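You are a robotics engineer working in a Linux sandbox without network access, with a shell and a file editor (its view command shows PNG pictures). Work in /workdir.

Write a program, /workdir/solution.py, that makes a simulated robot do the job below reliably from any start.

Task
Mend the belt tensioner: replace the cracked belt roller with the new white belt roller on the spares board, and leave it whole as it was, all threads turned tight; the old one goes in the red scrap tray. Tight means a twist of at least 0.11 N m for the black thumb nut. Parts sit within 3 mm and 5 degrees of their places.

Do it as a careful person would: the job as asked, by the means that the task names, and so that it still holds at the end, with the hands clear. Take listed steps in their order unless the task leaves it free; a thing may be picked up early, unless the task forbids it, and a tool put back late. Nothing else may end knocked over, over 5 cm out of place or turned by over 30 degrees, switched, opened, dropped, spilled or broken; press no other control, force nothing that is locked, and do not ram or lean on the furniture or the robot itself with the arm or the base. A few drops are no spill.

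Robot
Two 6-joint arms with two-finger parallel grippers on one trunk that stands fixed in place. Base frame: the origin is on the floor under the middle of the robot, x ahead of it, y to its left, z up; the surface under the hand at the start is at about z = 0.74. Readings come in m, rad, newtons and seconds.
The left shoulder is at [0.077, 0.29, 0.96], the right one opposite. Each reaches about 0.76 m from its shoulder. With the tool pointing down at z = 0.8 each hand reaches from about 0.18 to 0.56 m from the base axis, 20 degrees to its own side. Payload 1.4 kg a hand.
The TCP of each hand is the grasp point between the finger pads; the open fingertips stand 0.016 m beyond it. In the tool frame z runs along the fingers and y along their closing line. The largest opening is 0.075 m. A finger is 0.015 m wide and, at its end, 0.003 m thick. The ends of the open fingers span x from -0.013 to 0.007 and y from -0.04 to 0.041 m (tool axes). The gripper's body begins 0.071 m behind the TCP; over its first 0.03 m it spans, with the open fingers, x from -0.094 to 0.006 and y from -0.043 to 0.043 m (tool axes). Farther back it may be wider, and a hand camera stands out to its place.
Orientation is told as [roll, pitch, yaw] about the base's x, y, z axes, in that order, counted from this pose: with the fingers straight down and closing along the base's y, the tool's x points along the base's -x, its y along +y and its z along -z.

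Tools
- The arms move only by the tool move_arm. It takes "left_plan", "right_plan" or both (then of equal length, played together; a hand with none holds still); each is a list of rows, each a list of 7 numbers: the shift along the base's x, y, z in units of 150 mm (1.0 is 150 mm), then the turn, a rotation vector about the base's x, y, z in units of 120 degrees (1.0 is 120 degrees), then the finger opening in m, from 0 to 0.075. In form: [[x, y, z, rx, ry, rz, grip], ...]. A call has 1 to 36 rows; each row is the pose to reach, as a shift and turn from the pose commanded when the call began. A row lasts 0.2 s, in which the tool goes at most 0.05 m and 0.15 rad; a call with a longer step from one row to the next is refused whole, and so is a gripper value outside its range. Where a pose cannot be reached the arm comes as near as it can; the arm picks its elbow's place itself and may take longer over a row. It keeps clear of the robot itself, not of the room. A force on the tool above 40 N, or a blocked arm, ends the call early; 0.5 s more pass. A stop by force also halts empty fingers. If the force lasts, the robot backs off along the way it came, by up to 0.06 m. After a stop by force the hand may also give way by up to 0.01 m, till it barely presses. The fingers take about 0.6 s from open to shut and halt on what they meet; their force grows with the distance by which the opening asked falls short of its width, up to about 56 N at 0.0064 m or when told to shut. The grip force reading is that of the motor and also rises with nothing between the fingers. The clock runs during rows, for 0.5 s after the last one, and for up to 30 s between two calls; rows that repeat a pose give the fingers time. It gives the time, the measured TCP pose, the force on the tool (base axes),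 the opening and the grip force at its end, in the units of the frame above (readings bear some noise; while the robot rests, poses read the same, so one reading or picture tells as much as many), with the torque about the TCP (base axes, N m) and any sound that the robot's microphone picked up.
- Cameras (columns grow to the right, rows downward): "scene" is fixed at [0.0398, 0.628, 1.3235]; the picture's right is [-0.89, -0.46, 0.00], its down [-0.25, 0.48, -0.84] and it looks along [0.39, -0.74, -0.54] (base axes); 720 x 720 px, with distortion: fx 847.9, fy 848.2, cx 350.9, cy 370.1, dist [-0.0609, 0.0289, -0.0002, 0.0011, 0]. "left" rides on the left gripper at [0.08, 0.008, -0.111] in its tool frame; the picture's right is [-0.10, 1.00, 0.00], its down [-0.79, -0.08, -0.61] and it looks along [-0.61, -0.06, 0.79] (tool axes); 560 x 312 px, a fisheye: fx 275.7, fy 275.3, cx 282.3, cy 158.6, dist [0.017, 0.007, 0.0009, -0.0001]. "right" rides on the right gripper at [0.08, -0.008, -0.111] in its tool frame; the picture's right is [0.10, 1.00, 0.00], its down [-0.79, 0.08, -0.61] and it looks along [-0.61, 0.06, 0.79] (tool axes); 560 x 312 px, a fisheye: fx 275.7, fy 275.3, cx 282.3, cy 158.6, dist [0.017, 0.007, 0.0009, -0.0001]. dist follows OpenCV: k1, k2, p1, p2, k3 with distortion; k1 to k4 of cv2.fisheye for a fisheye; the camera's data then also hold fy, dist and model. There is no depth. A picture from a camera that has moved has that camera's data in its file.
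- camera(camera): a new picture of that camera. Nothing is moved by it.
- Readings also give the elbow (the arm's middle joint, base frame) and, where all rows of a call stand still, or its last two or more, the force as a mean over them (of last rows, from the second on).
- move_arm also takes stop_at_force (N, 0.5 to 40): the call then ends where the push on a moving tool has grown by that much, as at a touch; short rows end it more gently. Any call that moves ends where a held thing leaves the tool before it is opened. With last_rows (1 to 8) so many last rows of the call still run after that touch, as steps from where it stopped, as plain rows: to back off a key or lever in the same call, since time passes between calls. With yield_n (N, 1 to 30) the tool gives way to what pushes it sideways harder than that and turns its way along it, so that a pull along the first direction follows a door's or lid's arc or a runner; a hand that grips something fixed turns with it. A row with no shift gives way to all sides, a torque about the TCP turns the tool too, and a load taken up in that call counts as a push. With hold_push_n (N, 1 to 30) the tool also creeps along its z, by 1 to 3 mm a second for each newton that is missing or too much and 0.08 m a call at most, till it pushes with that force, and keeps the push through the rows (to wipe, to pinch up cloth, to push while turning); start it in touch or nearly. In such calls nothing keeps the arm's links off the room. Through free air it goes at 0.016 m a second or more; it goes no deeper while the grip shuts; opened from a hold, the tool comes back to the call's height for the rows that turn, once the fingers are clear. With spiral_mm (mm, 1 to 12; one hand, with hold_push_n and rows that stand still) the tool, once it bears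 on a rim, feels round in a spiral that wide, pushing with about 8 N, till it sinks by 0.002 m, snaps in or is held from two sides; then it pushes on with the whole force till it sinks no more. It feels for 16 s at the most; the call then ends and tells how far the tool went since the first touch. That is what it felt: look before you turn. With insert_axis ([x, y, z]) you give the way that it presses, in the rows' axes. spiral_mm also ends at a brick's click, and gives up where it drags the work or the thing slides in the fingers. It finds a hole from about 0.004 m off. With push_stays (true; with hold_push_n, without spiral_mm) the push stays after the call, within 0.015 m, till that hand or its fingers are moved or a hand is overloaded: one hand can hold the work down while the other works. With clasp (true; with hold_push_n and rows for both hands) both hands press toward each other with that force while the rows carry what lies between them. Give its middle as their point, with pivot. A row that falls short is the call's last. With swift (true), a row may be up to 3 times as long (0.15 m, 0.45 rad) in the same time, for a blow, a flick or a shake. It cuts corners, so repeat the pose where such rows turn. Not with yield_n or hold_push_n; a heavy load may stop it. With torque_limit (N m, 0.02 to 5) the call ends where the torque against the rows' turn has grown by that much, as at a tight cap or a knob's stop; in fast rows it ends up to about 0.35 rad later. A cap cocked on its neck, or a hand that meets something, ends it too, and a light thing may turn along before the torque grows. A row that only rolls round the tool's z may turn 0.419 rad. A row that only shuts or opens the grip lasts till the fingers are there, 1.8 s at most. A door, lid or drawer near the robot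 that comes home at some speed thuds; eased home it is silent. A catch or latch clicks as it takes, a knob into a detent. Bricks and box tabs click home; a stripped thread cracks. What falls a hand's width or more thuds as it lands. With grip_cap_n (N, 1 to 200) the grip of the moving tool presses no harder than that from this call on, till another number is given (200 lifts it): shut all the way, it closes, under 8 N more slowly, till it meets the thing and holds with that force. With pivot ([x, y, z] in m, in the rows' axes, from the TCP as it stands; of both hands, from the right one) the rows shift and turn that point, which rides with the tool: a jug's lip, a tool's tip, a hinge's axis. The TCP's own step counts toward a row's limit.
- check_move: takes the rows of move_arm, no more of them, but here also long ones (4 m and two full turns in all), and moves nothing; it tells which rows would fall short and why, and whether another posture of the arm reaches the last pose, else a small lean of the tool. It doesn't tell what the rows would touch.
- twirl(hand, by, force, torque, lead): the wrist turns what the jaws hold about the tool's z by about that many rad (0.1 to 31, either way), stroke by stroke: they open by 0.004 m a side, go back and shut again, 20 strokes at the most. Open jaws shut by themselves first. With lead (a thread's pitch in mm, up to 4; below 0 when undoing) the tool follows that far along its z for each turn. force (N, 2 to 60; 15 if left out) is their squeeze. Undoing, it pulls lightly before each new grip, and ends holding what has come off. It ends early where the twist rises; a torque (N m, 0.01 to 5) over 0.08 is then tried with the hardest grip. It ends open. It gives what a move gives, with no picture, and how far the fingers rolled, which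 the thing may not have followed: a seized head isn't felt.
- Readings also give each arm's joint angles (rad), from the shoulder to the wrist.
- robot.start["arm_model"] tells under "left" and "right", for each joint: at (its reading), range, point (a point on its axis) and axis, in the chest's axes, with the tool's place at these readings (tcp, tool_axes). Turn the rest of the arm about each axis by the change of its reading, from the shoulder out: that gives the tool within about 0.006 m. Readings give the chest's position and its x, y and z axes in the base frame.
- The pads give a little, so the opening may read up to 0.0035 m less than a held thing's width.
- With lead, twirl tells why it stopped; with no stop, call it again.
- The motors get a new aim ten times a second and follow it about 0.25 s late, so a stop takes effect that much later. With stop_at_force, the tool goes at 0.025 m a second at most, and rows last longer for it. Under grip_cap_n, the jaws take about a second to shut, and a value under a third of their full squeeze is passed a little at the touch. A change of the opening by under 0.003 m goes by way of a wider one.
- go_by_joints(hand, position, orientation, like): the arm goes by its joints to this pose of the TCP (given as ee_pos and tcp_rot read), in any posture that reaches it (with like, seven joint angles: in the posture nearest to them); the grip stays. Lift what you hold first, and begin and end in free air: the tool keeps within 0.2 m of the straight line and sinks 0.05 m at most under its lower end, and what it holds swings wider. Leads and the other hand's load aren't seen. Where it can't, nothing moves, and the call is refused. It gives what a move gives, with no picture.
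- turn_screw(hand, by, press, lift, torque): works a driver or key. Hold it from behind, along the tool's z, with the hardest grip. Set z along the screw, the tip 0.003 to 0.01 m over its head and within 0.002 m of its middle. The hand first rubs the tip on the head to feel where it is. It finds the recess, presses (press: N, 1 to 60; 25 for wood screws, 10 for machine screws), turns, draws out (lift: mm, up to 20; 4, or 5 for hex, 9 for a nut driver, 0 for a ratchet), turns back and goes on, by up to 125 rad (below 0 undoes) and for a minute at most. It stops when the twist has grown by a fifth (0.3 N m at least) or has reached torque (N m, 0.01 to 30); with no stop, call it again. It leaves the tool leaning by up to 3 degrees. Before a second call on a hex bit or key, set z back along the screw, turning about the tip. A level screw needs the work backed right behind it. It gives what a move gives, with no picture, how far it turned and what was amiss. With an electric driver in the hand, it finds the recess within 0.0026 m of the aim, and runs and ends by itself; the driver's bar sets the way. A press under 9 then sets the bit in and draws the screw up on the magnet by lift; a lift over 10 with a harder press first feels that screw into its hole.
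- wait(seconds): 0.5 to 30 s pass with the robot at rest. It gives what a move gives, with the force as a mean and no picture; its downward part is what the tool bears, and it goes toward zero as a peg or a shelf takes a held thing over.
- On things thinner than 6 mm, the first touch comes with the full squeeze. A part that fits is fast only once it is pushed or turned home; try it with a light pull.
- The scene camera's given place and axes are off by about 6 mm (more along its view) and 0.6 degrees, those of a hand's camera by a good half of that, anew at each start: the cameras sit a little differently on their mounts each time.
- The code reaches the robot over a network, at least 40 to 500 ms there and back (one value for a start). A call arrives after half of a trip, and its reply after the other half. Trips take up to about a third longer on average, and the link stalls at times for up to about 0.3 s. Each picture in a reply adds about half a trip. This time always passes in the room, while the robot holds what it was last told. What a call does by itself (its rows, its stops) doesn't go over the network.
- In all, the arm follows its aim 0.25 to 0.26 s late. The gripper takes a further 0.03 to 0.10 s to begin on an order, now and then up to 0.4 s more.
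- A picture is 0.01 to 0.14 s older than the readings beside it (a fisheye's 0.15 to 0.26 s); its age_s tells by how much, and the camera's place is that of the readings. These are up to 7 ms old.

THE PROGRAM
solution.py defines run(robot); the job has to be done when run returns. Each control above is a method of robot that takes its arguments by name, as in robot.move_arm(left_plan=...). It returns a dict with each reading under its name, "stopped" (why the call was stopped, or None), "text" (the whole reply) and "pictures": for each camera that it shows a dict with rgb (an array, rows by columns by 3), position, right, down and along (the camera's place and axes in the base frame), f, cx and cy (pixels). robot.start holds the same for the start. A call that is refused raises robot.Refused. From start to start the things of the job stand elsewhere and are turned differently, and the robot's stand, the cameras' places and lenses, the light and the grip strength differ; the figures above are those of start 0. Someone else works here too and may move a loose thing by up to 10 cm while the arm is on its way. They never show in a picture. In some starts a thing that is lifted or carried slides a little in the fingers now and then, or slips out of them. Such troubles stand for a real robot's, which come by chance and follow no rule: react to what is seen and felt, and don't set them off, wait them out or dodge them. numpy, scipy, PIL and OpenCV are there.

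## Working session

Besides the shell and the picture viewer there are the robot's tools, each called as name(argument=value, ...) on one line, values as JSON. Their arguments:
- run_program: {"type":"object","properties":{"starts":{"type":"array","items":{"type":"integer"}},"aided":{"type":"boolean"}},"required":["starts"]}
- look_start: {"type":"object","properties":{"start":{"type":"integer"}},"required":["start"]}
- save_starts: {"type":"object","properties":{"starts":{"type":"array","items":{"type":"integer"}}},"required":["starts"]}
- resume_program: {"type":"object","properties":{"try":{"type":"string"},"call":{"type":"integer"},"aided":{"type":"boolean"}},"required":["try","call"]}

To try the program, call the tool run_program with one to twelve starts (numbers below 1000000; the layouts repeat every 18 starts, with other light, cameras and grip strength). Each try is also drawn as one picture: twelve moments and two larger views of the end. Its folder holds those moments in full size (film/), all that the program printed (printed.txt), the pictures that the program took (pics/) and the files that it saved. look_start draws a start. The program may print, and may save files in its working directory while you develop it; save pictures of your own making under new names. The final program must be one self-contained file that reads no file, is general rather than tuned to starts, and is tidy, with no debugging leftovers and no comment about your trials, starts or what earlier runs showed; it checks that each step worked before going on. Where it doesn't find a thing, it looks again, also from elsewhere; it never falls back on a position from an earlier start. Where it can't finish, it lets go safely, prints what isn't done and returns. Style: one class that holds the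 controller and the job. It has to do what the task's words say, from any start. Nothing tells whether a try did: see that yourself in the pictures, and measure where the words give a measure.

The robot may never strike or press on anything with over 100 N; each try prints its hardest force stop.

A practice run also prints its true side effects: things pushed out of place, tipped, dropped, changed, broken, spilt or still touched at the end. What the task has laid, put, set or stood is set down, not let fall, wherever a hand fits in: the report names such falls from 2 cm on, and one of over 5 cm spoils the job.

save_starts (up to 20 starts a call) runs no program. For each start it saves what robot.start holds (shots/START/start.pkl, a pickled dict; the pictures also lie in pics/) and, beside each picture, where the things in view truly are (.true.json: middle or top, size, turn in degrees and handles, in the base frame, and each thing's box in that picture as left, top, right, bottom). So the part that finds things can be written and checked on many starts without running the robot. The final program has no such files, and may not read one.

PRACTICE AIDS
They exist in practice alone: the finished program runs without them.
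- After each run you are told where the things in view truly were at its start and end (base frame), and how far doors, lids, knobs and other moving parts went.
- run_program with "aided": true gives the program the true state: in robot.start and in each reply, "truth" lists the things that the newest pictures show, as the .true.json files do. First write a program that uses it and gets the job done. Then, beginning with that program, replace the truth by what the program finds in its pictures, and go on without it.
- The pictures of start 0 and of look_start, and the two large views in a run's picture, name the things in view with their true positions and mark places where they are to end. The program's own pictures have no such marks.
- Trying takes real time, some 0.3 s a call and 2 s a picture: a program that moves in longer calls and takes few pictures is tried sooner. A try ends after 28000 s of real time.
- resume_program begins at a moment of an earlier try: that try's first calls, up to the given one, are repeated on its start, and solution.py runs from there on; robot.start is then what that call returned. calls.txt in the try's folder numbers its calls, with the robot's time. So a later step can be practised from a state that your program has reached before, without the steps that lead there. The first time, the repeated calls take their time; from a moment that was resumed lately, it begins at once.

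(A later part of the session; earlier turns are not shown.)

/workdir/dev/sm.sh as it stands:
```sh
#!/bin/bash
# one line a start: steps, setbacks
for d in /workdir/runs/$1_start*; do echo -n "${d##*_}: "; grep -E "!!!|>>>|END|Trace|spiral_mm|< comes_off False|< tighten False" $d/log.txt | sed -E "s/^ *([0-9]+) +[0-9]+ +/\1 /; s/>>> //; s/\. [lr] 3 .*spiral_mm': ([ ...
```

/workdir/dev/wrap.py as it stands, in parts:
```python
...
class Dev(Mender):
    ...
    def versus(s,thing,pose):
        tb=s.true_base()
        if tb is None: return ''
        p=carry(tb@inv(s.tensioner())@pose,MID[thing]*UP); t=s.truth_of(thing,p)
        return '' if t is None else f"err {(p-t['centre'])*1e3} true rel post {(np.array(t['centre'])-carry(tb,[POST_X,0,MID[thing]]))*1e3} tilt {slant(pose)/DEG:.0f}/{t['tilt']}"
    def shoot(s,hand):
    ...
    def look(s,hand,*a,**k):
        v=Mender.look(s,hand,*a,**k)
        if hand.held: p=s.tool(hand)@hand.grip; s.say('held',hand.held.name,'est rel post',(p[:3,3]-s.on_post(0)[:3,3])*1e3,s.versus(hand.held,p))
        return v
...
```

run_program(starts=[1,2,3,4,5,6,7,9,10,11,12,13], aided=true)

```text
start 1: the program ran to its end; ended at 692 s after 305 calls; force stops 0; side effects: none; picture: runs/016_start1/film.png
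truly, at the start (base frame, m): tensioner base middle [0.343, -0.093, 0.776], turned -80.0 degrees; white belt roller middle [0.336, -0.055, 0.793], turned -80.0 degrees; white belt roller middle [0.327, -0.386, 0.75], turned 12.0 degrees; black thumb nut middle [0.336, -0.055, 0.812], turned -80.0 degrees; black thumb nut middle [0.35, -0.13, 0.812], turned -80.0 degrees; cracked belt roller middle [0.35, -0.13, 0.793], turned -80.0 degrees; red scrap tray top [0.311, 0.115, 0.744], turned 101.0 degrees; spares board middle [0.335, -0.262, 0.747], turned -90.0 degrees; red scrap tray middle [0.311, 0.115, 0.755], turned -79.0 degrees; belt tensioner leaflet middle [0.622, -0.059, 0.873], turned -84.0 degrees
truly, at the end (base frame, m): tensioner base middle [0.347, -0.093, 0.776], turned -77.0 degrees; white belt roller middle [0.338, -0.056, 0.793], turned -77.0 degrees; white belt roller middle [0.355, -0.13, 0.793], turned 162.0 degrees; black thumb nut middle [0.338, -0.056, 0.812], turned -77.0 degrees; black thumb nut middle [0.355, -0.13, 0.812], turned -60.0 degrees; cracked belt roller middle [0.312, 0.115, 0.754], turned -108.0 degrees; red scrap tray top [0.311, 0.115, 0.744], turned 101.0 degrees; spares board middle [0.335, -0.262, 0.747], turned -90.0 degrees; orange t-shirt middle [0.553, 0.442, 0.788], its own corners (two of the hem, then the upper outer ends) [[0.647, 0.451, 0.748], [0.543, 0.423, 0.746], [0.634, 0.571, 0.756], [0.622, 0.383, 0.745]], the middle of its top edge [0.443, 0.475, 0.748], 12% lying open; red scrap tray middle [0.311, 0.115, 0.755], turned -79.0 degrees

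start 2: the program ran to its end; ended at 748 s after 335 calls; force stops 0; side effects: none; picture: runs/016_start2/film.png
truly, at the start (base frame, m): tensioner base middle [0.484, 0.002, 0.776], turned -91.0 degrees; white belt roller middle [0.484, 0.04, 0.793], turned -91.0 degrees; white belt roller middle [0.351, -0.197, 0.759], turned -97.0 degrees; black thumb nut middle [0.484, 0.04, 0.812], turned -91.0 degrees; black thumb nut middle [0.483, -0.036, 0.812], turned -91.0 degrees; cracked belt roller middle [0.483, -0.036, 0.793], turned -91.0 degrees; red scrap tray top [0.356, 0.189, 0.744], turned 65.0 degrees; spares board middle [0.404, -0.166, 0.747], turned -88.0 degrees; red scrap tray middle [0.356, 0.189, 0.755], turned -115.0 degrees; belt tensioner leaflet middle [0.681, -0.061, 0.873], turned -96.0 degrees; orange t-shirt middle [0.603, 0.542, 0.788], its own corners (two of the hem, then the upper outer ends) [[0.697, 0.551, 0.748], [0.593, 0.523, 0.746], [0.684, 0.671, 0.756], [0.672, 0.483, 0.745]], the middle of its top edge [0.493, 0.575, 0.748], 12% lying open
truly, at the end (base frame, m): tensioner base middle [0.484, 0.002, 0.776], turned -91.0 degrees; white belt roller middle [0.484, 0.039, 0.793], turned -91.0 degrees; white belt roller middle [0.483, -0.037, 0.793], turned -79.0 degrees; black thumb nut middle [0.484, 0.04, 0.812], turned -91.0 degrees; black thumb nut middle [0.483, -0.036, 0.812], turned 59.0 degrees; cracked belt roller middle [0.356, 0.191, 0.754], turned -137.0 degrees; red scrap tray top [0.356, 0.189, 0.744], turned 65.0 degrees; red scrap tray middle [0.356, 0.189, 0.755], turned -115.0 degrees; spares board middle [0.404, -0.166, 0.747], turned -88.0 degrees; orange t-shirt middle [0.603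, 0.542, 0.788], its own corners (two of the hem, then the upper outer ends) [[0.697, 0.551, 0.748], [0.593, 0.523, 0.746], [0.684, 0.671, 0.756], [0.672, 0.483, 0.745]], the middle of its top edge [0.493, 0.575, 0.748], 12% lying open

start 3: the program ran to its end; ended at 707 s after 315 calls; force stops 0; side effects: none; picture: runs/016_start3/film.png
truly, at the start (base frame, m): tensioner base middle [0.347, 0.003, 0.776], turned -63.0 degrees; white belt roller middle [0.33, 0.037, 0.793], turned -63.0 degrees; white belt roller middle [0.474, -0.005, 0.75], turned -125.0 degrees; black thumb nut middle [0.33, 0.037, 0.812], turned -63.0 degrees; black thumb nut middle [0.365, -0.031, 0.812], turned -63.0 degrees; cracked belt roller middle [0.365, -0.031, 0.793], turned -63.0 degrees; red scrap tray top [0.403, 0.227, 0.744], turned 88.0 degrees; red scrap tray middle [0.403, 0.227, 0.755], turned -92.0 degrees; spares board middle [0.32, -0.191, 0.747], turned -113.0 degrees; belt tensioner leaflet middle [0.623, 0.028, 0.873], turned -90.0 degrees
truly, at the end (base frame, m): tensioner base middle [0.347, 0.003, 0.776], turned -63.0 degrees; white belt roller middle [0.33, 0.037, 0.793], turned -63.0 degrees; white belt roller middle [0.365, -0.031, 0.793], turned -136.0 degrees; black thumb nut middle [0.33, 0.037, 0.812], turned -63.0 degrees; black thumb nut middle [0.364, -0.031, 0.812], turned 99.0 degrees; cracked belt roller middle [0.402, 0.227, 0.754], turned -11.0 degrees; red scrap tray top [0.403, 0.227, 0.744], turned 88.0 degrees; spares board middle [0.32, -0.191, 0.747], turned -113.0 degrees; red scrap tray middle [0.403, 0.227, 0.755], turned -92.0 degrees; orange t-shirt middle [0.553, 0.542, 0.788], its own corners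 (two of the hem, then the upper outer ends) [[0.647, 0.551, 0.748], [0.543, 0.523, 0.746], [0.634, 0.671, 0.756], [0.622, 0.483, 0.745]], the middle of its top edge [0.443, 0.575, 0.748], 12% lying open

start 4: the program ran to its end; ended at 1013 s after 429 calls; force stops 0; side effects: none; picture: runs/016_start4/film.png
truly, at the start (base frame, m): tensioner base middle [0.519, 0.056, 0.776], turned -104.0 degrees; white belt roller middle [0.529, 0.093, 0.793], turned -104.0 degrees; white belt roller middle [0.44, -0.206, 0.75], turned 158.0 degrees; black thumb nut middle [0.529, 0.093, 0.812], turned -104.0 degrees; black thumb nut middle [0.51, 0.019, 0.812], turned -104.0 degrees; cracked belt roller middle [0.51, 0.019, 0.793], turned -104.0 degrees; red scrap tray top [0.454, 0.263, 0.744], turned 66.0 degrees; spares board middle [0.458, -0.111, 0.747], turned -88.0 degrees; red scrap tray middle [0.454, 0.263, 0.755], turned -114.0 degrees
truly, at the end (base frame, m): tensioner base middle [0.519, 0.055, 0.776], turned -104.0 degrees; white belt roller middle [0.528, 0.092, 0.793], turned -104.0 degrees; white belt roller middle [0.51, 0.018, 0.793], turned -63.0 degrees; black thumb nut middle [0.528, 0.092, 0.812], turned -104.0 degrees; black thumb nut middle [0.51, 0.018, 0.812], turned 133.0 degrees; cracked belt roller middle [0.454, 0.262, 0.754], turned 50.0 degrees; red scrap tray top [0.454, 0.263, 0.744], turned 66.0 degrees; red scrap tray middle [0.454, 0.263, 0.755], turned -114.0 degrees; spares board middle [0.458, -0.111, 0.747], turned -88.0 degrees

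start 5: the program ran to its end; ended at 596 s after 273 calls; force stops 0; side effects: tensioner base is still touched; picture: runs/016_start5/film.png
truly, at the start (base frame, m): tensioner base middle [0.46, 0.049, 0.776], turned -44.0 degrees; white belt roller middle [0.433, 0.075, 0.793], turned -44.0 degrees; white belt roller middle [0.485, -0.174, 0.759], turned 91.0 degrees; black thumb nut middle [0.433, 0.075, 0.812], turned -44.0 degrees; black thumb nut middle [0.488, 0.022, 0.812], turned -44.0 degrees; cracked belt roller middle [0.488, 0.022, 0.793], turned -44.0 degrees; red scrap tray top [0.471, 0.259, 0.744], turned 108.0 degrees; spares board middle [0.482, -0.135, 0.747], turned -126.0 degrees; red scrap tray middle [0.471, 0.259, 0.755], turned -72.0 degrees
truly, at the end (base frame, m): tensioner base middle [0.263, 0.361, 0.928], turned -6.0 degrees; white belt roller middle [0.222, 0.364, 0.919], turned -6.0 degrees; white belt roller middle [0.284, 0.358, 0.963], turned 107.0 degrees; black thumb nut middle [0.211, 0.364, 0.935], turned -6.0 degrees; black thumb nut middle [0.548, 0.139, 0.748], turned 58.0 degrees; cracked belt roller middle [0.469, 0.259, 0.754], turned 140.0 degrees; red scrap tray top [0.471, 0.259, 0.744], turned 108.0 degrees; red scrap tray middle [0.471, 0.259, 0.755], turned -72.0 degrees; spares board middle [0.482, -0.135, 0.747], turned -126.0 degrees
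Looking again, since the white roller is not on its seat.
Looking again, since the fingers missed the white roller.
Looking again, since the fingers missed the white roller.
Not done: fit the white roller.
Not done: put the thumb nut back.
Not done: turn the thumb nut tight.

start 6: the program ran to its end; ended at 703 s after 327 calls; force stops 0; side effects: none; picture: runs/016_start6/film.png
truly, at the start (base frame, m): tensioner base middle [0.354, -0.097, 0.776], turned -63.0 degrees; white belt roller middle [0.337, -0.063, 0.793], turned -63.0 degrees; white belt roller middle [0.428, -0.302, 0.756], turned 134.0 degrees; black thumb nut middle [0.337, -0.063, 0.812], turned -63.0 degrees; black thumb nut middle [0.371, -0.131, 0.812], turned -63.0 degrees; cracked belt roller middle [0.371, -0.131, 0.793], turned -63.0 degrees; red scrap tray top [0.394, 0.118, 0.744], turned 89.0 degrees; red scrap tray middle [0.394, 0.118, 0.755], turned -91.0 degrees; spares board middle [0.365, -0.293, 0.747], turned -89.0 degrees; belt tensioner leaflet middle [0.648, -0.174, 0.873], turned -77.0 degrees
truly, at the end (base frame, m): tensioner base middle [0.355, -0.097, 0.776], turned -63.0 degrees; white belt roller middle [0.337, -0.063, 0.793], turned -63.0 degrees; white belt roller middle [0.372, -0.131, 0.793], turned -176.0 degrees; black thumb nut middle [0.337, -0.063, 0.812], turned -63.0 degrees; black thumb nut middle [0.372, -0.131, 0.812], turned -138.0 degrees; cracked belt roller middle [0.396, 0.117, 0.754], turned 4.0 degrees; red scrap tray top [0.394, 0.118, 0.744], turned 89.0 degrees; spares board middle [0.364, -0.292, 0.747], turned -89.0 degrees; orange t-shirt middle [0.553, 0.442, 0.788], its own corners (two of the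 hem, then the upper outer ends) [[0.647, 0.451, 0.748], [0.543, 0.423, 0.746], [0.634, 0.571, 0.756], [0.622, 0.383, 0.745]], the middle of its top edge [0.443, 0.475, 0.748], 12% lying open; red scrap tray middle [0.394, 0.118, 0.755], turned -91.0 degrees; belt tensioner leaflet middle [0.648, -0.174, 0.873], turned -77.0 degrees

start 7: the program ran to its end; ended at 936 s after 358 calls; force stops 0; side effects: none; picture: runs/016_start7/film.png
truly, at the start (base frame, m): tensioner base middle [0.387, -0.039, 0.776], turned -86.0 degrees; white belt roller middle [0.384, -0.001, 0.793], turned -86.0 degrees; white belt roller middle [0.323, -0.279, 0.759], turned -33.0 degrees; black thumb nut middle [0.384, -0.001, 0.812], turned -86.0 degrees; black thumb nut middle [0.389, -0.077, 0.812], turned -86.0 degrees; cracked belt roller middle [0.389, -0.077, 0.793], turned -86.0 degrees; red scrap tray top [0.403, 0.144, 0.744], turned 66.0 degrees; spares board middle [0.342, -0.25, 0.747], turned -85.0 degrees; red scrap tray middle [0.403, 0.144, 0.755], turned -114.0 degrees; belt tensioner leaflet middle [0.637, -0.025, 0.873], turned -103.0 degrees
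truly, at the end (base frame, m): tensioner base middle [0.386, -0.04, 0.776], turned -86.0 degrees; white belt roller middle [0.384, -0.002, 0.793], turned -86.0 degrees; white belt roller middle [0.389, -0.077, 0.793], turned -43.0 degrees; black thumb nut middle [0.384, -0.002, 0.812], turned -86.0 degrees; black thumb nut middle [0.389, -0.077, 0.812], turned -162.0 degrees; cracked belt roller middle [0.405, 0.145, 0.754], turned -41.0 degrees; red scrap tray top [0.403, 0.144, 0.744], turned 66.0 degrees; spares board middle [0.342, -0.25, 0.747], turned -85.0 degrees; red scrap tray middle [0.403, 0.144, 0.755], turned -114.0 degrees; orange t-shirt middle [0.553, 0.492, 0.788], its own corners (two of the hem, then the upper outer ends) [[0.647, 0.501, 0.748], [0.543, 0.473, 0.746], [0.634, 0.621, 0.756], [0.622, 0.433, 0.745]], the middle of its top edge [0.443, 0.525, 0.748], 12% lying open
Looking again, since the white roller is not where it was.

start 9: the program ran to its end; ended at 759 s after 323 calls; force stops 0; side effects: none; picture: runs/016_start9/film.png
truly, at the start (base frame, m): tensioner base middle [0.479, -0.006, 0.776], turned -81.0 degrees; white belt roller middle [0.473, 0.032, 0.793], turned -81.0 degrees; white belt roller middle [0.348, -0.251, 0.75], turned 39.0 degrees; black thumb nut middle [0.473, 0.032, 0.812], turned -81.0 degrees; black thumb nut middle [0.485, -0.043, 0.812], turned -81.0 degrees; cracked belt roller middle [0.485, -0.043, 0.793], turned -81.0 degrees; red scrap tray top [0.422, 0.213, 0.744], turned 122.0 degrees; red scrap tray middle [0.422, 0.213, 0.755], turned -58.0 degrees; spares board middle [0.465, -0.165, 0.747], turned -90.0 degrees; belt tensioner leaflet middle [0.709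, 0.072, 0.873], turned -94.0 degrees
truly, at the end (base frame, m): tensioner base middle [0.48, -0.006, 0.776], turned -80.0 degrees; white belt roller middle [0.473, 0.031, 0.793], turned -80.0 degrees; white belt roller middle [0.486, -0.044, 0.793], turned 65.0 degrees; black thumb nut middle [0.473, 0.031, 0.812], turned -80.0 degrees; black thumb nut middle [0.486, -0.043, 0.812], turned -62.0 degrees; cracked belt roller middle [0.421, 0.212, 0.754], turned -50.0 degrees; red scrap tray top [0.422, 0.213, 0.744], turned 122.0 degrees; red scrap tray middle [0.422, 0.213, 0.755], turned -58.0 degrees; spares board middle [0.465, -0.165, 0.747], turned -90.0 degrees

start 10: the program ran to its end; ended at 734 s after 332 calls; force stops 0; side effects: none; picture: runs/016_start10/film.png
truly, at the start (base frame, m): tensioner base middle [0.47, -0.041, 0.776], turned -98.0 degrees; white belt roller middle [0.475, -0.004, 0.793], turned -98.0 degrees; white belt roller middle [0.413, -0.168, 0.759], turned 57.0 degrees; black thumb nut middle [0.475, -0.004, 0.812], turned -98.0 degrees; black thumb nut middle [0.465, -0.079, 0.812], turned -98.0 degrees; cracked belt roller middle [0.465, -0.079, 0.793], turned -98.0 degrees; red scrap tray top [0.423, 0.16, 0.744], turned 106.0 degrees; red scrap tray middle [0.423, 0.16, 0.755], turned -74.0 degrees; spares board middle [0.453, -0.217, 0.747], turned -93.0 degrees
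truly, at the end (base frame, m): tensioner base middle [0.471, -0.042, 0.776], turned -97.0 degrees; white belt roller middle [0.475, -0.004, 0.793], turned -97.0 degrees; white belt roller middle [0.466, -0.08, 0.793], turned 156.0 degrees; black thumb nut middle [0.475, -0.004, 0.812], turned -97.0 degrees; black thumb nut middle [0.466, -0.079, 0.812], turned 66.0 degrees; cracked belt roller middle [0.422, 0.163, 0.754], turned -19.0 degrees; red scrap tray top [0.423, 0.16, 0.744], turned 106.0 degrees; spares board middle [0.453, -0.217, 0.747], turned -93.0 degrees; red scrap tray middle [0.423, 0.16, 0.755], turned -74.0 degrees

start 11: the program ran to its end; ended at 686 s after 314 calls; force stops 0; side effects: none; picture: runs/016_start11/film.png
truly, at the start (base frame, m): tensioner base middle [0.337, 0.055, 0.776], turned -105.0 degrees; white belt roller middle [0.347, 0.092, 0.793], turned -105.0 degrees; white belt roller middle [0.455, 0.102, 0.75], turned 58.0 degrees; black thumb nut middle [0.347, 0.092, 0.812], turned -105.0 degrees; black thumb nut middle [0.328, 0.018, 0.812], turned -105.0 degrees; cracked belt roller middle [0.328, 0.018, 0.793], turned -105.0 degrees; red scrap tray top [0.385, 0.244, 0.744], turned 115.0 degrees; red scrap tray middle [0.385, 0.244, 0.755], turned -65.0 degrees; spares board middle [0.415, -0.164, 0.747], turned -88.0 degrees; belt tensioner leaflet middle [0.702, -0.005, 0.873], turned -89.0 degrees
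truly, at the end (base frame, m): tensioner base middle [0.338, 0.055, 0.776], turned -105.0 degrees; white belt roller middle [0.347, 0.092, 0.793], turned -105.0 degrees; white belt roller middle [0.328, 0.019, 0.793], turned 17.0 degrees; black thumb nut middle [0.347, 0.092, 0.812], turned -105.0 degrees; black thumb nut middle [0.328, 0.019, 0.812], turned -64.0 degrees; cracked belt roller middle [0.386, 0.245, 0.754], turned -27.0 degrees; red scrap tray top [0.385, 0.244, 0.744], turned 115.0 degrees; red scrap tray middle [0.385, 0.244, 0.755], turned -65.0 degrees; spares board middle [0.415, -0.164, 0.747], turned -88.0 degrees; orange t-shirt middle [0.603, 0.593, 0.788], its own corners (two of the hem, then the upper outer ends) [[0.697, 0.601, 0.748], [0.592, 0.574, 0.746], [0.683, 0.722, 0.756], [0.672, 0.533, 0.745]], the middle of its top edge [0.492, 0.625, 0.748], 12% lying open

start 12: the program ran to its end; ended at 785 s after 310 calls; force stops 0; side effects: none; picture: runs/016_start12/film.png
truly, at the start (base frame, m): tensioner base middle [0.287, 0.099, 0.776], turned -74.0 degrees; white belt roller middle [0.276, 0.136, 0.793], turned -74.0 degrees; white belt roller middle [0.474, 0.106, 0.75], turned 82.0 degrees; black thumb nut middle [0.276, 0.136, 0.812], turned -74.0 degrees; black thumb nut middle [0.297, 0.062, 0.812], turned -74.0 degrees; cracked belt roller middle [0.297, 0.062, 0.793], turned -74.0 degrees; red scrap tray top [0.356, 0.322, 0.744], turned 110.0 degrees; spares board middle [0.382, -0.105, 0.747], turned -108.0 degrees; red scrap tray middle [0.356, 0.322, 0.755], turned -70.0 degrees; belt tensioner leaflet middle [0.651, 0.115, 0.873], turned -89.0 degrees
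truly, at the end (base frame, m): tensioner base middle [0.285, 0.1, 0.776], turned -76.0 degrees; white belt roller middle [0.276, 0.137, 0.793], turned -76.0 degrees; white belt roller middle [0.294, 0.063, 0.793], turned 39.0 degrees; black thumb nut middle [0.276, 0.137, 0.812], turned -76.0 degrees; black thumb nut middle [0.294, 0.063, 0.812], turned -43.0 degrees; cracked belt roller middle [0.358, 0.322, 0.754], turned 17.0 degrees; red scrap tray top [0.356, 0.322, 0.744], turned 110.0 degrees; red scrap tray middle [0.356, 0.322, 0.755], turned -70.0 degrees; spares board middle [0.382, -0.105, 0.747], turned -108.0 degrees; orange t-shirt middle [0.553, 0.642, 0.788], its own corners (two of the hem, then the upper outer ends) [[0.647, 0.651, 0.748], [0.543, 0.623, 0.746], [0.634, 0.771, 0.756], [0.622, 0.583, 0.745]], the middle of its top edge [0.443, 0.675, 0.748], 12% lying open

start 13: the program ran to its end; ended at 779 s after 355 calls; force stops 0; side effects: none; picture: runs/016_start13/film.png
truly, at the start (base frame, m): tensioner base middle [0.328, -0.009, 0.776], turned -82.0 degrees; white belt roller middle [0.322, 0.028, 0.793], turned -82.0 degrees; white belt roller middle [0.46, -0.055, 0.75], turned 59.0 degrees; black thumb nut middle [0.322, 0.028, 0.812], turned -82.0 degrees; black thumb nut middle [0.333, -0.047, 0.812], turned -82.0 degrees; cracked belt roller middle [0.333, -0.047, 0.793], turned -82.0 degrees; red scrap tray top [0.448, 0.171, 0.744], turned -83.0 degrees; spares board middle [0.366, -0.199, 0.747], turned -100.0 degrees; red scrap tray middle [0.448, 0.171, 0.755], turned 97.0 degrees
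truly, at the end (base frame, m): tensioner base middle [0.322, -0.009, 0.776], turned -87.0 degrees; white belt roller middle [0.32, 0.029, 0.793], turned -87.0 degrees; white belt roller middle [0.325, -0.047, 0.793], turned 105.0 degrees; black thumb nut middle [0.32, 0.029, 0.812], turned -87.0 degrees; black thumb nut middle [0.324, -0.047, 0.812], turned -148.0 degrees; cracked belt roller middle [0.449, 0.17, 0.754], turned -50.0 degrees; red scrap tray top [0.448, 0.171, 0.744], turned -83.0 degrees; spares board middle [0.366, -0.199, 0.747], turned -100.0 degrees; red scrap tray middle [0.448, 0.171, 0.755], turned 97.0 degrees; orange t-shirt middle [0.603, 0.542, 0.788], its own corners (two of the hem, then the upper outer ends) [[0.697, 0.551, 0.748], [0.593, 0.523, 0.746], [0.684, 0.671, 0.756], [0.672, 0.483, 0.745]], the middle of its top edge [0.493, 0.575, 0.748], 12% lying open
Looking again, since the tensioner is not where it was.
```

```bash
cd /workdir; dev/sm.sh 016; awk '/> slip_over_stud/{f=1} f' runs/016_start5/log.txt | grep -v -E " fix | grip q|stop_at_force" | tr -s ' ' | sed 's/est rel post/est/; s/true rel post/true/; s/stopped in row//' | cut -c1-170 | head -32
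```

```text
start1: 0 survey;24 remove;113 pull;133 scrap;154 fit;182 start;207 screw;305 END 1015;
start10: 0 survey;24 remove;108 pull;117 pull;126 pull;146 scrap;168 fit;192 SP3-;211 start;236 screw;332 END 1133;
start11: 0 survey;27 remove;111 pull;120 pull;140 scrap;161 fit;189 start;214 screw;314 END 1015;
start12: 0 survey;25 remove;109 pull;118 pull;138 scrap;159 fit;182 SP3-;188 start;213 screw;310 END 1065;
start13: 0 survey;28 remove;96 !!! the tensioner is not where it was;98 survey;122 remove;161 pull;181 scrap;203 fit;232 start;257 screw;355 END 1161;
start2: 0 survey;28 remove;112 pull;121 pull;130 pull;150 scrap;172 fit;196 SP3+;214 start;239 screw;335 END 1112;
start3: 0 survey;24 remove;118 pull;138 scrap;160 fit;189 start;214 screw;315 END 1020;
start4: 0 survey;25 remove;119 pull;128 pull;137 pull;146 pull;155 pull;164 pull;173 pull;182 pull;191 pull;200 pull;209 pull;218 pull;227 pull;247 scrap;268 fit;298 start;323 screw;429 END 1457;
start5: 0 survey;27 remove;111 pull;120 pull;129 pull;151 scrap;172 fit;202 !!! the white roller is not on its seat;202 survey;226 fit;236 !!! the fingers missed the white roller;238 survey;262 fit;272 !!! the fingers missed the white roller;273 END 910;
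start6: 0 survey;24 remove;108 pull;117 pull;126 pull;135 pull;155 scrap;177 fit;206 start;231 screw;327 END 1069;
start7: 0 survey;28 remove;117 pull;126 pull;135 pull;157 scrap;179 fit;182 !!! the white roller is not where it was;184 survey;208 fit;236 start;261 screw;358 END 1288;
start9: 0 survey;24 remove;108 pull;117 pull;137 scrap;159 fit;183 SP3-;202 start;227 screw;323 END 1135;
 184 405 > slip_over_stud right 0.175 0.064
 185 408 . r 14 at [ -0.1 2.3 126.3] lag [ 0.4 -1.5 -1.5] F [-2.1, -2.0, -0.5] Tz 0.13 w 34.5 44.9 
 186 408 held white roller est [ 3.8 5.5 106.9] err [ 0.1 -0.8 0.9] true [ 3.7 6.4 106. ] tilt 0/0
 187 411 . r 6 at [ -1.9 -0.5 104.7] lag [ 2.7 -0.5 3.5] F [10.6, 7.9, -0.2] Tz 0.04 w 34.5 45.2 
 188 411 held white roller est [-3.5 -0.6 86.5] err [ 0. -0.9 0.5] true [-3.3 0.4 86. ] tilt 1/1
 189 412 . r 4 at [ -0.2 0.3 103.1] lag [ 3.4 -0.2 0. ] F [-9.0, -5.2, -1.8] Tz 0.06 w 34.5 45.4 
 190 412 held white roller est [-0.8 0.4 87. ] err [ 0.7 -0.9 -0. ] true [-1.3 1.4 87. ] tilt 1/0
 191 415 . r 5 at [ 2.1 1.6 94.9] lag [ 1.9 -1.2 -2.2] F [0.5, 0.1, 2.7] Tz 0.01 w 34.5 45.4 
 192 415 held white roller est [ 1.8 0.9 78.7] err [ 0.3 -0.4 -0.3] true [ 1.7 1.4 79. ] tilt 1/0
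 193 418 . r 10 {'hold_push_n': 4} at [ 1.2 1.3 69.5] lag [ 3. -0.9 23.6] F [-8.3, -5.4, -0.1] Tz 0.03 w 34.5 44.8 
 195 418 held white roller est [ 0.1 0. 50.4] err [ 0.5 -0.3 0.4] true [-0.3 0.4 50. ] tilt 1/0
 196 422 . r 12 {'hold_push_n': 6} at [ 0.6 0.9 58.2] lag [ 0.2 -0.1 8.8] F [-2.2, -1.3, 8.1] Tz 0.0 w 34.5 45.2 
 198 425 . r 1 at [ 0.2 2.4 60. ] lag [ 0.7 -1.3 -0.6] F [-0.7, -1.0, -0.1] Tz 0.01 w 55.6 0.0 
 199 427 . r 7 at [ 2.2 2.9 89.6] lag [-2. -0.6 5.4] F [0.4, 0.7, -3.3] Tz 0.01 w 55.6 0.2 
 199 427 > inspect_post
 200 432 . r 21 at [-210.3 -379.7 249.8] lag [-3.6 0.2 3.2] F [0.3, -0.1, -1.8] Tz -0.07 w 55.6 0.1 
 201 437 . l 19 at [ 0.6 1.7 122.4] lag [-0.5 -1.7 0.1] F [-9.0, 5.3, -1.5] Tz 0.03 w 75.0 0.0 
 202 437 STATE {'white roller': 64.0} {'scrap tray': '<[482.8 261.3 740.8] 0>', 'spares board': '<[ 491.3 -130.3 745.9] 0>', 'thumb nut': '<[558.9 139.9 741.7] 0>', 'crac
 202 437 !!! Setback the white roller is not on its seat
 202 437 > let_go
 202 437 >>> survey [-0. 0.]
 203 441 . l 16 at [-241.3 163.6 242.9] lag [-4.5 -3. 0.2] F [3.5, -2.0, 2.2] Tz -0.06 w 75.0 0.0 
 205 444 . l 9 at [-212.9 51.8 232.1] lag [-3. -1.4 0.9] F [-5.4, 4.0, -2.8] Tz 0.07 w 75.0 0.1 
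 207 447 . l 14 at [-212.6 302.9 242.3] lag [-3.3 -2.5 0.8] F [-0.9, 0.7, -1.4] Tz 0.04 w 75.0 0.0 
 209 450 . l 11 at [-125. 163.6 203.3] lag [-0.4 -3.5 -0.3] F [-5.7, 2.4, -3.0] Tz -0.01 w 75.0 0.1 
 211 454 . l 13 at [-183.2 81.3 203.1] lag [-3.2 -1.7 -0.1] F [-6.5, 5.0, -2.4] Tz 0.06 w 75.0 0.0 
 213 458 . l 16 at [-211.5 343.2 252.6] lag [-2.2 -2.8 0.6] F [-1.9, -0.3, 0.2] Tz 0.0 w 75.0 0.1 
 214 461 . r 12 at [-245.1 -200.8 241.9] lag [-1. 0.8 1.1] F [-2.5, -2.4, -3.0] Tz 0.05 w 74.7 0.1 
 216 464 . r 9 at [-213.9 -90.3 232.5] lag [-2.1 0.6 0.6] F [-5.0, -5.0, -3.2] Tz 0.05 w 74.7 0.0 
 218 467 . r 14 at [-212.8 -341.2 242.3] lag [-3.1 1.2 0.7] F [0.5, 0.0, -1.9] Tz -0.1 w 74.7 0.1 
 220 470 . r 11 at [-125.3 -202.2 203. ] lag [-0.3 2.7 0.2] F [-5.6, -1.5, -1.8] Tz 0.06 w 74.7 0.0 
 222 474 . r 13 at [-183.7 -119.8 202. ] lag [-2.9 0.8 1.1] F [-3.2, -2.5, -1.9] Tz 0.0 w 74.7 0.2 
```

```bash
cd /workdir && ls && ls dev && wc -l dev/job.py && cat solution.py && cat dev/wrap.py
```

```text
dev
pics
runs
shots
solution.py
start0
__pycache__
basic.py
cal1.pkl
cal1.py
cal2.pkl
cal2.py
cal3.pkl
cal3.py
cal4.py
cal5.py
col.py
ctl.py
ed.py
fing.py
fing2.py
fing3.pkl
fing3.py
fr1.py
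fr2.py
fr3.py
fr4.py
job.py
job_part1.py
lst.py
lst2.py
m0.png
m1.png
m2.png
mont.py
off.py
plot.py
sm.sh
t1.py
t2.py
tile.py
vis.py
wrap.py
z.png
1248 dev/job.py
import sys; sys.path.insert(0,'/workdir/dev')
from wrap import *
job.ATTEMPTS=3
def run(robot): go(robot)
"""Development wrapper: logs every call and compares with the truth."""
import sys,os,pickle,time,traceback; sys.path.insert(0,'/workdir/dev')
import job; from job import *
np.set_printoptions(suppress=True,linewidth=220,precision=1)
OUT=open('log.txt','a'); T0=time.time()
def log(*a): print(*a,file=OUT,flush=True)
SC=np.array([1e3]*3+[57.3]*3)
NAMES={NUT:'black thumb nut',NEW_ROLLER:'white belt roller',OLD_ROLLER:'cracked belt roller',TRAY:'red scrap tray',BOARD:'spares board',TENSIONER:'tensioner base'}
MID={NUT:.008,NEW_ROLLER:.01,OLD_ROLLER:.01,TRAY:.015,BOARD:.0075}
class Proxy:
    def __init__(s,r,n=0): s._r=r; s.n=n; s.start=r.start; s.Refused=r.Refused; s.truth=None; s.pics=0
    def __getattr__(s,k):
        f=getattr(s._r,k)
        def g(*a,**kw):
            s.n+=1; r=f(*a,**kw)
            if k=='camera': s.truth=r.get('truth'); s.pics+=1; s.pic=r['pictures'][kw['camera']]
            return r
        return g
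def state(m):
    d={k:v for k,v in m.__dict__.items() if k!='robot'}; d['reading']={k:v for k,v in m.reading.items() if k!='pictures'}; return d
class Dev(Mender):
    depth=0
    def say(s,*a): log(f'{s.robot.n:4d} {s.reading["time_s"]:6.0f}'+' '*Dev.depth,*a)
    def truth_of(s,thing,near=None):
        T=[t for t in s.robot.truth or [] if t['name']==NAMES[thing] and 'centre' in t]
        if not T: return None
        return min(T,key=lambda t:norm(np.array(t['centre'])-near)) if near is not None else T[0]
    def true_base(s):
        t=s.truth_of(TENSIONER)
        if t: s.tb=frame(turn([0,0,t['yaw']*DEG]),[*t['centre'][:2],t['foot_top_z'][0]])
        return getattr(s,'tb',None)
    def versus(s,thing,pose):
        tb=s.true_base()
        if tb is None: return ''
        p=carry(tb@inv(s.tensioner())@pose,MID[thing]*UP); t=s.truth_of(thing,p)
        return '' if t is None else f"err {(p-t['centre'])*1e3} true rel post {(np.array(t['centre'])-carry(tb,[POST_X,0,MID[thing]]))*1e3} tilt {slant(pose)/DEG:.0f}/{t['tilt']}"
    def shoot(s,hand):
        v=Mender.shoot(s,hand); os.makedirs('v',exist_ok=True)
        pickle.dump(dict(pic=s.robot.pic,hand=hand.name,state=state(s),truth=s.robot.truth),open(f'v/{s.robot.n:04d}.pkl','wb')); return v
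    def fix(s,shot,slide):
        before=s.develop(shot).tool; t0=s.tensioner(); r=Mender.fix(s,shot,slide)
        s.say('fix',r,f'q {LAST[0].quality:.2f}/{LAST[0].count}','tool',gap(s.develop(shot).tool,before)*SC,'base',(gap(s.tensioner(),t0)*SC)[[0,1,2,5]]); return r
    def follow_grip(s,view):
        h=view.hand; g=h.grip; Mender.follow_grip(s,view); s.say('grip',f'q {LAST[0].quality:.2f}/{LAST[0].count}',gap(LAST[0].pose,g,HOLDS[h.held].height*UP)*SC)
    def look(s,hand,*a,**k):
        v=Mender.look(s,hand,*a,**k)
        if hand.held: p=s.tool(hand)@hand.grip; s.say('held',hand.held.name,'est rel post',(p[:3,3]-s.on_post(0)[:3,3])*1e3,s.versus(hand.held,p))
        return v
    def locate(s,view,thing,*a,**k):
        try: Mender.locate(s,view,thing,*a,**k)
        finally: s.say('locate',thing.name,f'q {LAST[0].quality:.2f}/{LAST[0].count} z {(s.pose_of(thing)[2,3]-s.table)*1e3:.1f}',s.versus(thing,s.pose_of(thing)))
    def play(s,hand,poses,opening=None,**o):
        r=Mender.play(s,hand,poses,opening,**o); l=s.reading
        extra=[x for x in l['text'].split('\n') if 'since the first' in x or 'sound' in x or 'short' in x]
        s.say('.',hand.name[0],len(poses),{k:v for k,v in o.items() if k!='insert_axis'} or '','at',(carry(s.tool(hand),GRASP_POINT)-s.on_post(0)[:3,3])*1e3,'lag',s.lag(hand)*1e3,'F',l[hand.name+'_contact_force'],'Tz',l[hand.name+'_torque'][2],'w',round(s.width(hand)*1e3,1),l[hand.name+'_grasp_force'],(l['stopped'] or '')[:70],*extra); return r
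LAST=[None]; _fit=job.fit
def fit_(*a,**k): LAST[0]=_fit(*a,**k); return LAST[0]
job.fit=fit_
def short(x):
    if isinstance(x,Thing): return x.name
    if isinstance(x,SimpleNamespace): return getattr(x,'name','view')
    if isinstance(x,np.ndarray) and x.shape==(4,4): return f'<{x[:3,3]*1e3} {min(slant(x),np.pi-slant(x))/DEG:.0f}>'
    if isinstance(x,(list,tuple)): return '['+' '.join(map(short,x[:5]))+']'
    if isinstance(x,float): return f'{x:.3f}'
    return str(x)
def traced(name,ck):
    f=getattr(Mender,name)
    def g(s,*a,**k):
        if ck: pickle.dump((s.robot.n,state(s)),open(f'ck_{s.robot.n:04d}_{name}.pkl','wb'))
        s.say('>'*(1+2*ck),name,*map(short,a)); Dev.depth+=1
        try: r=f(s,*a,**k)
        except Exception as e:
            if not getattr(e,'told',0): s.say('!!!',type(e).__name__,e); e.told=1
            raise
        finally: Dev.depth-=1
        if r is not None: s.say('<',name,short(r))
        if name in('survey','inspect_post'): s.say('STATE',{t.name:round(h*1e3,1) for t,h in s.stack.items()},{t.name:short(p) for t,p in s.places.items()},short(s.tensioner()),round(s.estimate[3]/DEG))
        return r
    setattr(Dev,name,g)
for n in 'survey remove_nut scrap_old_roller fit_new_roller start_nut screw_nut_down'.split(): traced(n,True)
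for n in 'plan_carry plan_strokes free_spot inspect_post approach lift put_down set_aside slip_over_stud comes_off tighten let_go'.split():
    if hasattr(Mender,n): traced(n,False)
def revive(d,robot,cls=Dev):
    """Things are rebuilt from the current module, so old checkpoints stay usable."""
    m=cls.__new__(cls); m.__dict__.update(d); m.robot=robot; by={t.name:t for t in NAMES}
    m.stack={by[t.name]:v for t,v in m.stack.items()}; m.places={by[t.name]:v for t,v in m.places.items()}
    for h in m.hands: h.held=h.held and by[h.held.name]
    return m
def go(robot,ck=None,body=None):
    try:
        if ck: n,d=pickle.load(open(ck,'rb')); m=revive(d,Proxy(robot,n))
        else: m=Dev(Proxy(robot))
        body(m) if body else m.work()
        m.say('END real',round(time.time()-T0),'cpu',round(time.process_time()))
    except Exception: log(traceback.format_exc()); print(traceback.format_exc()[-300:])
```

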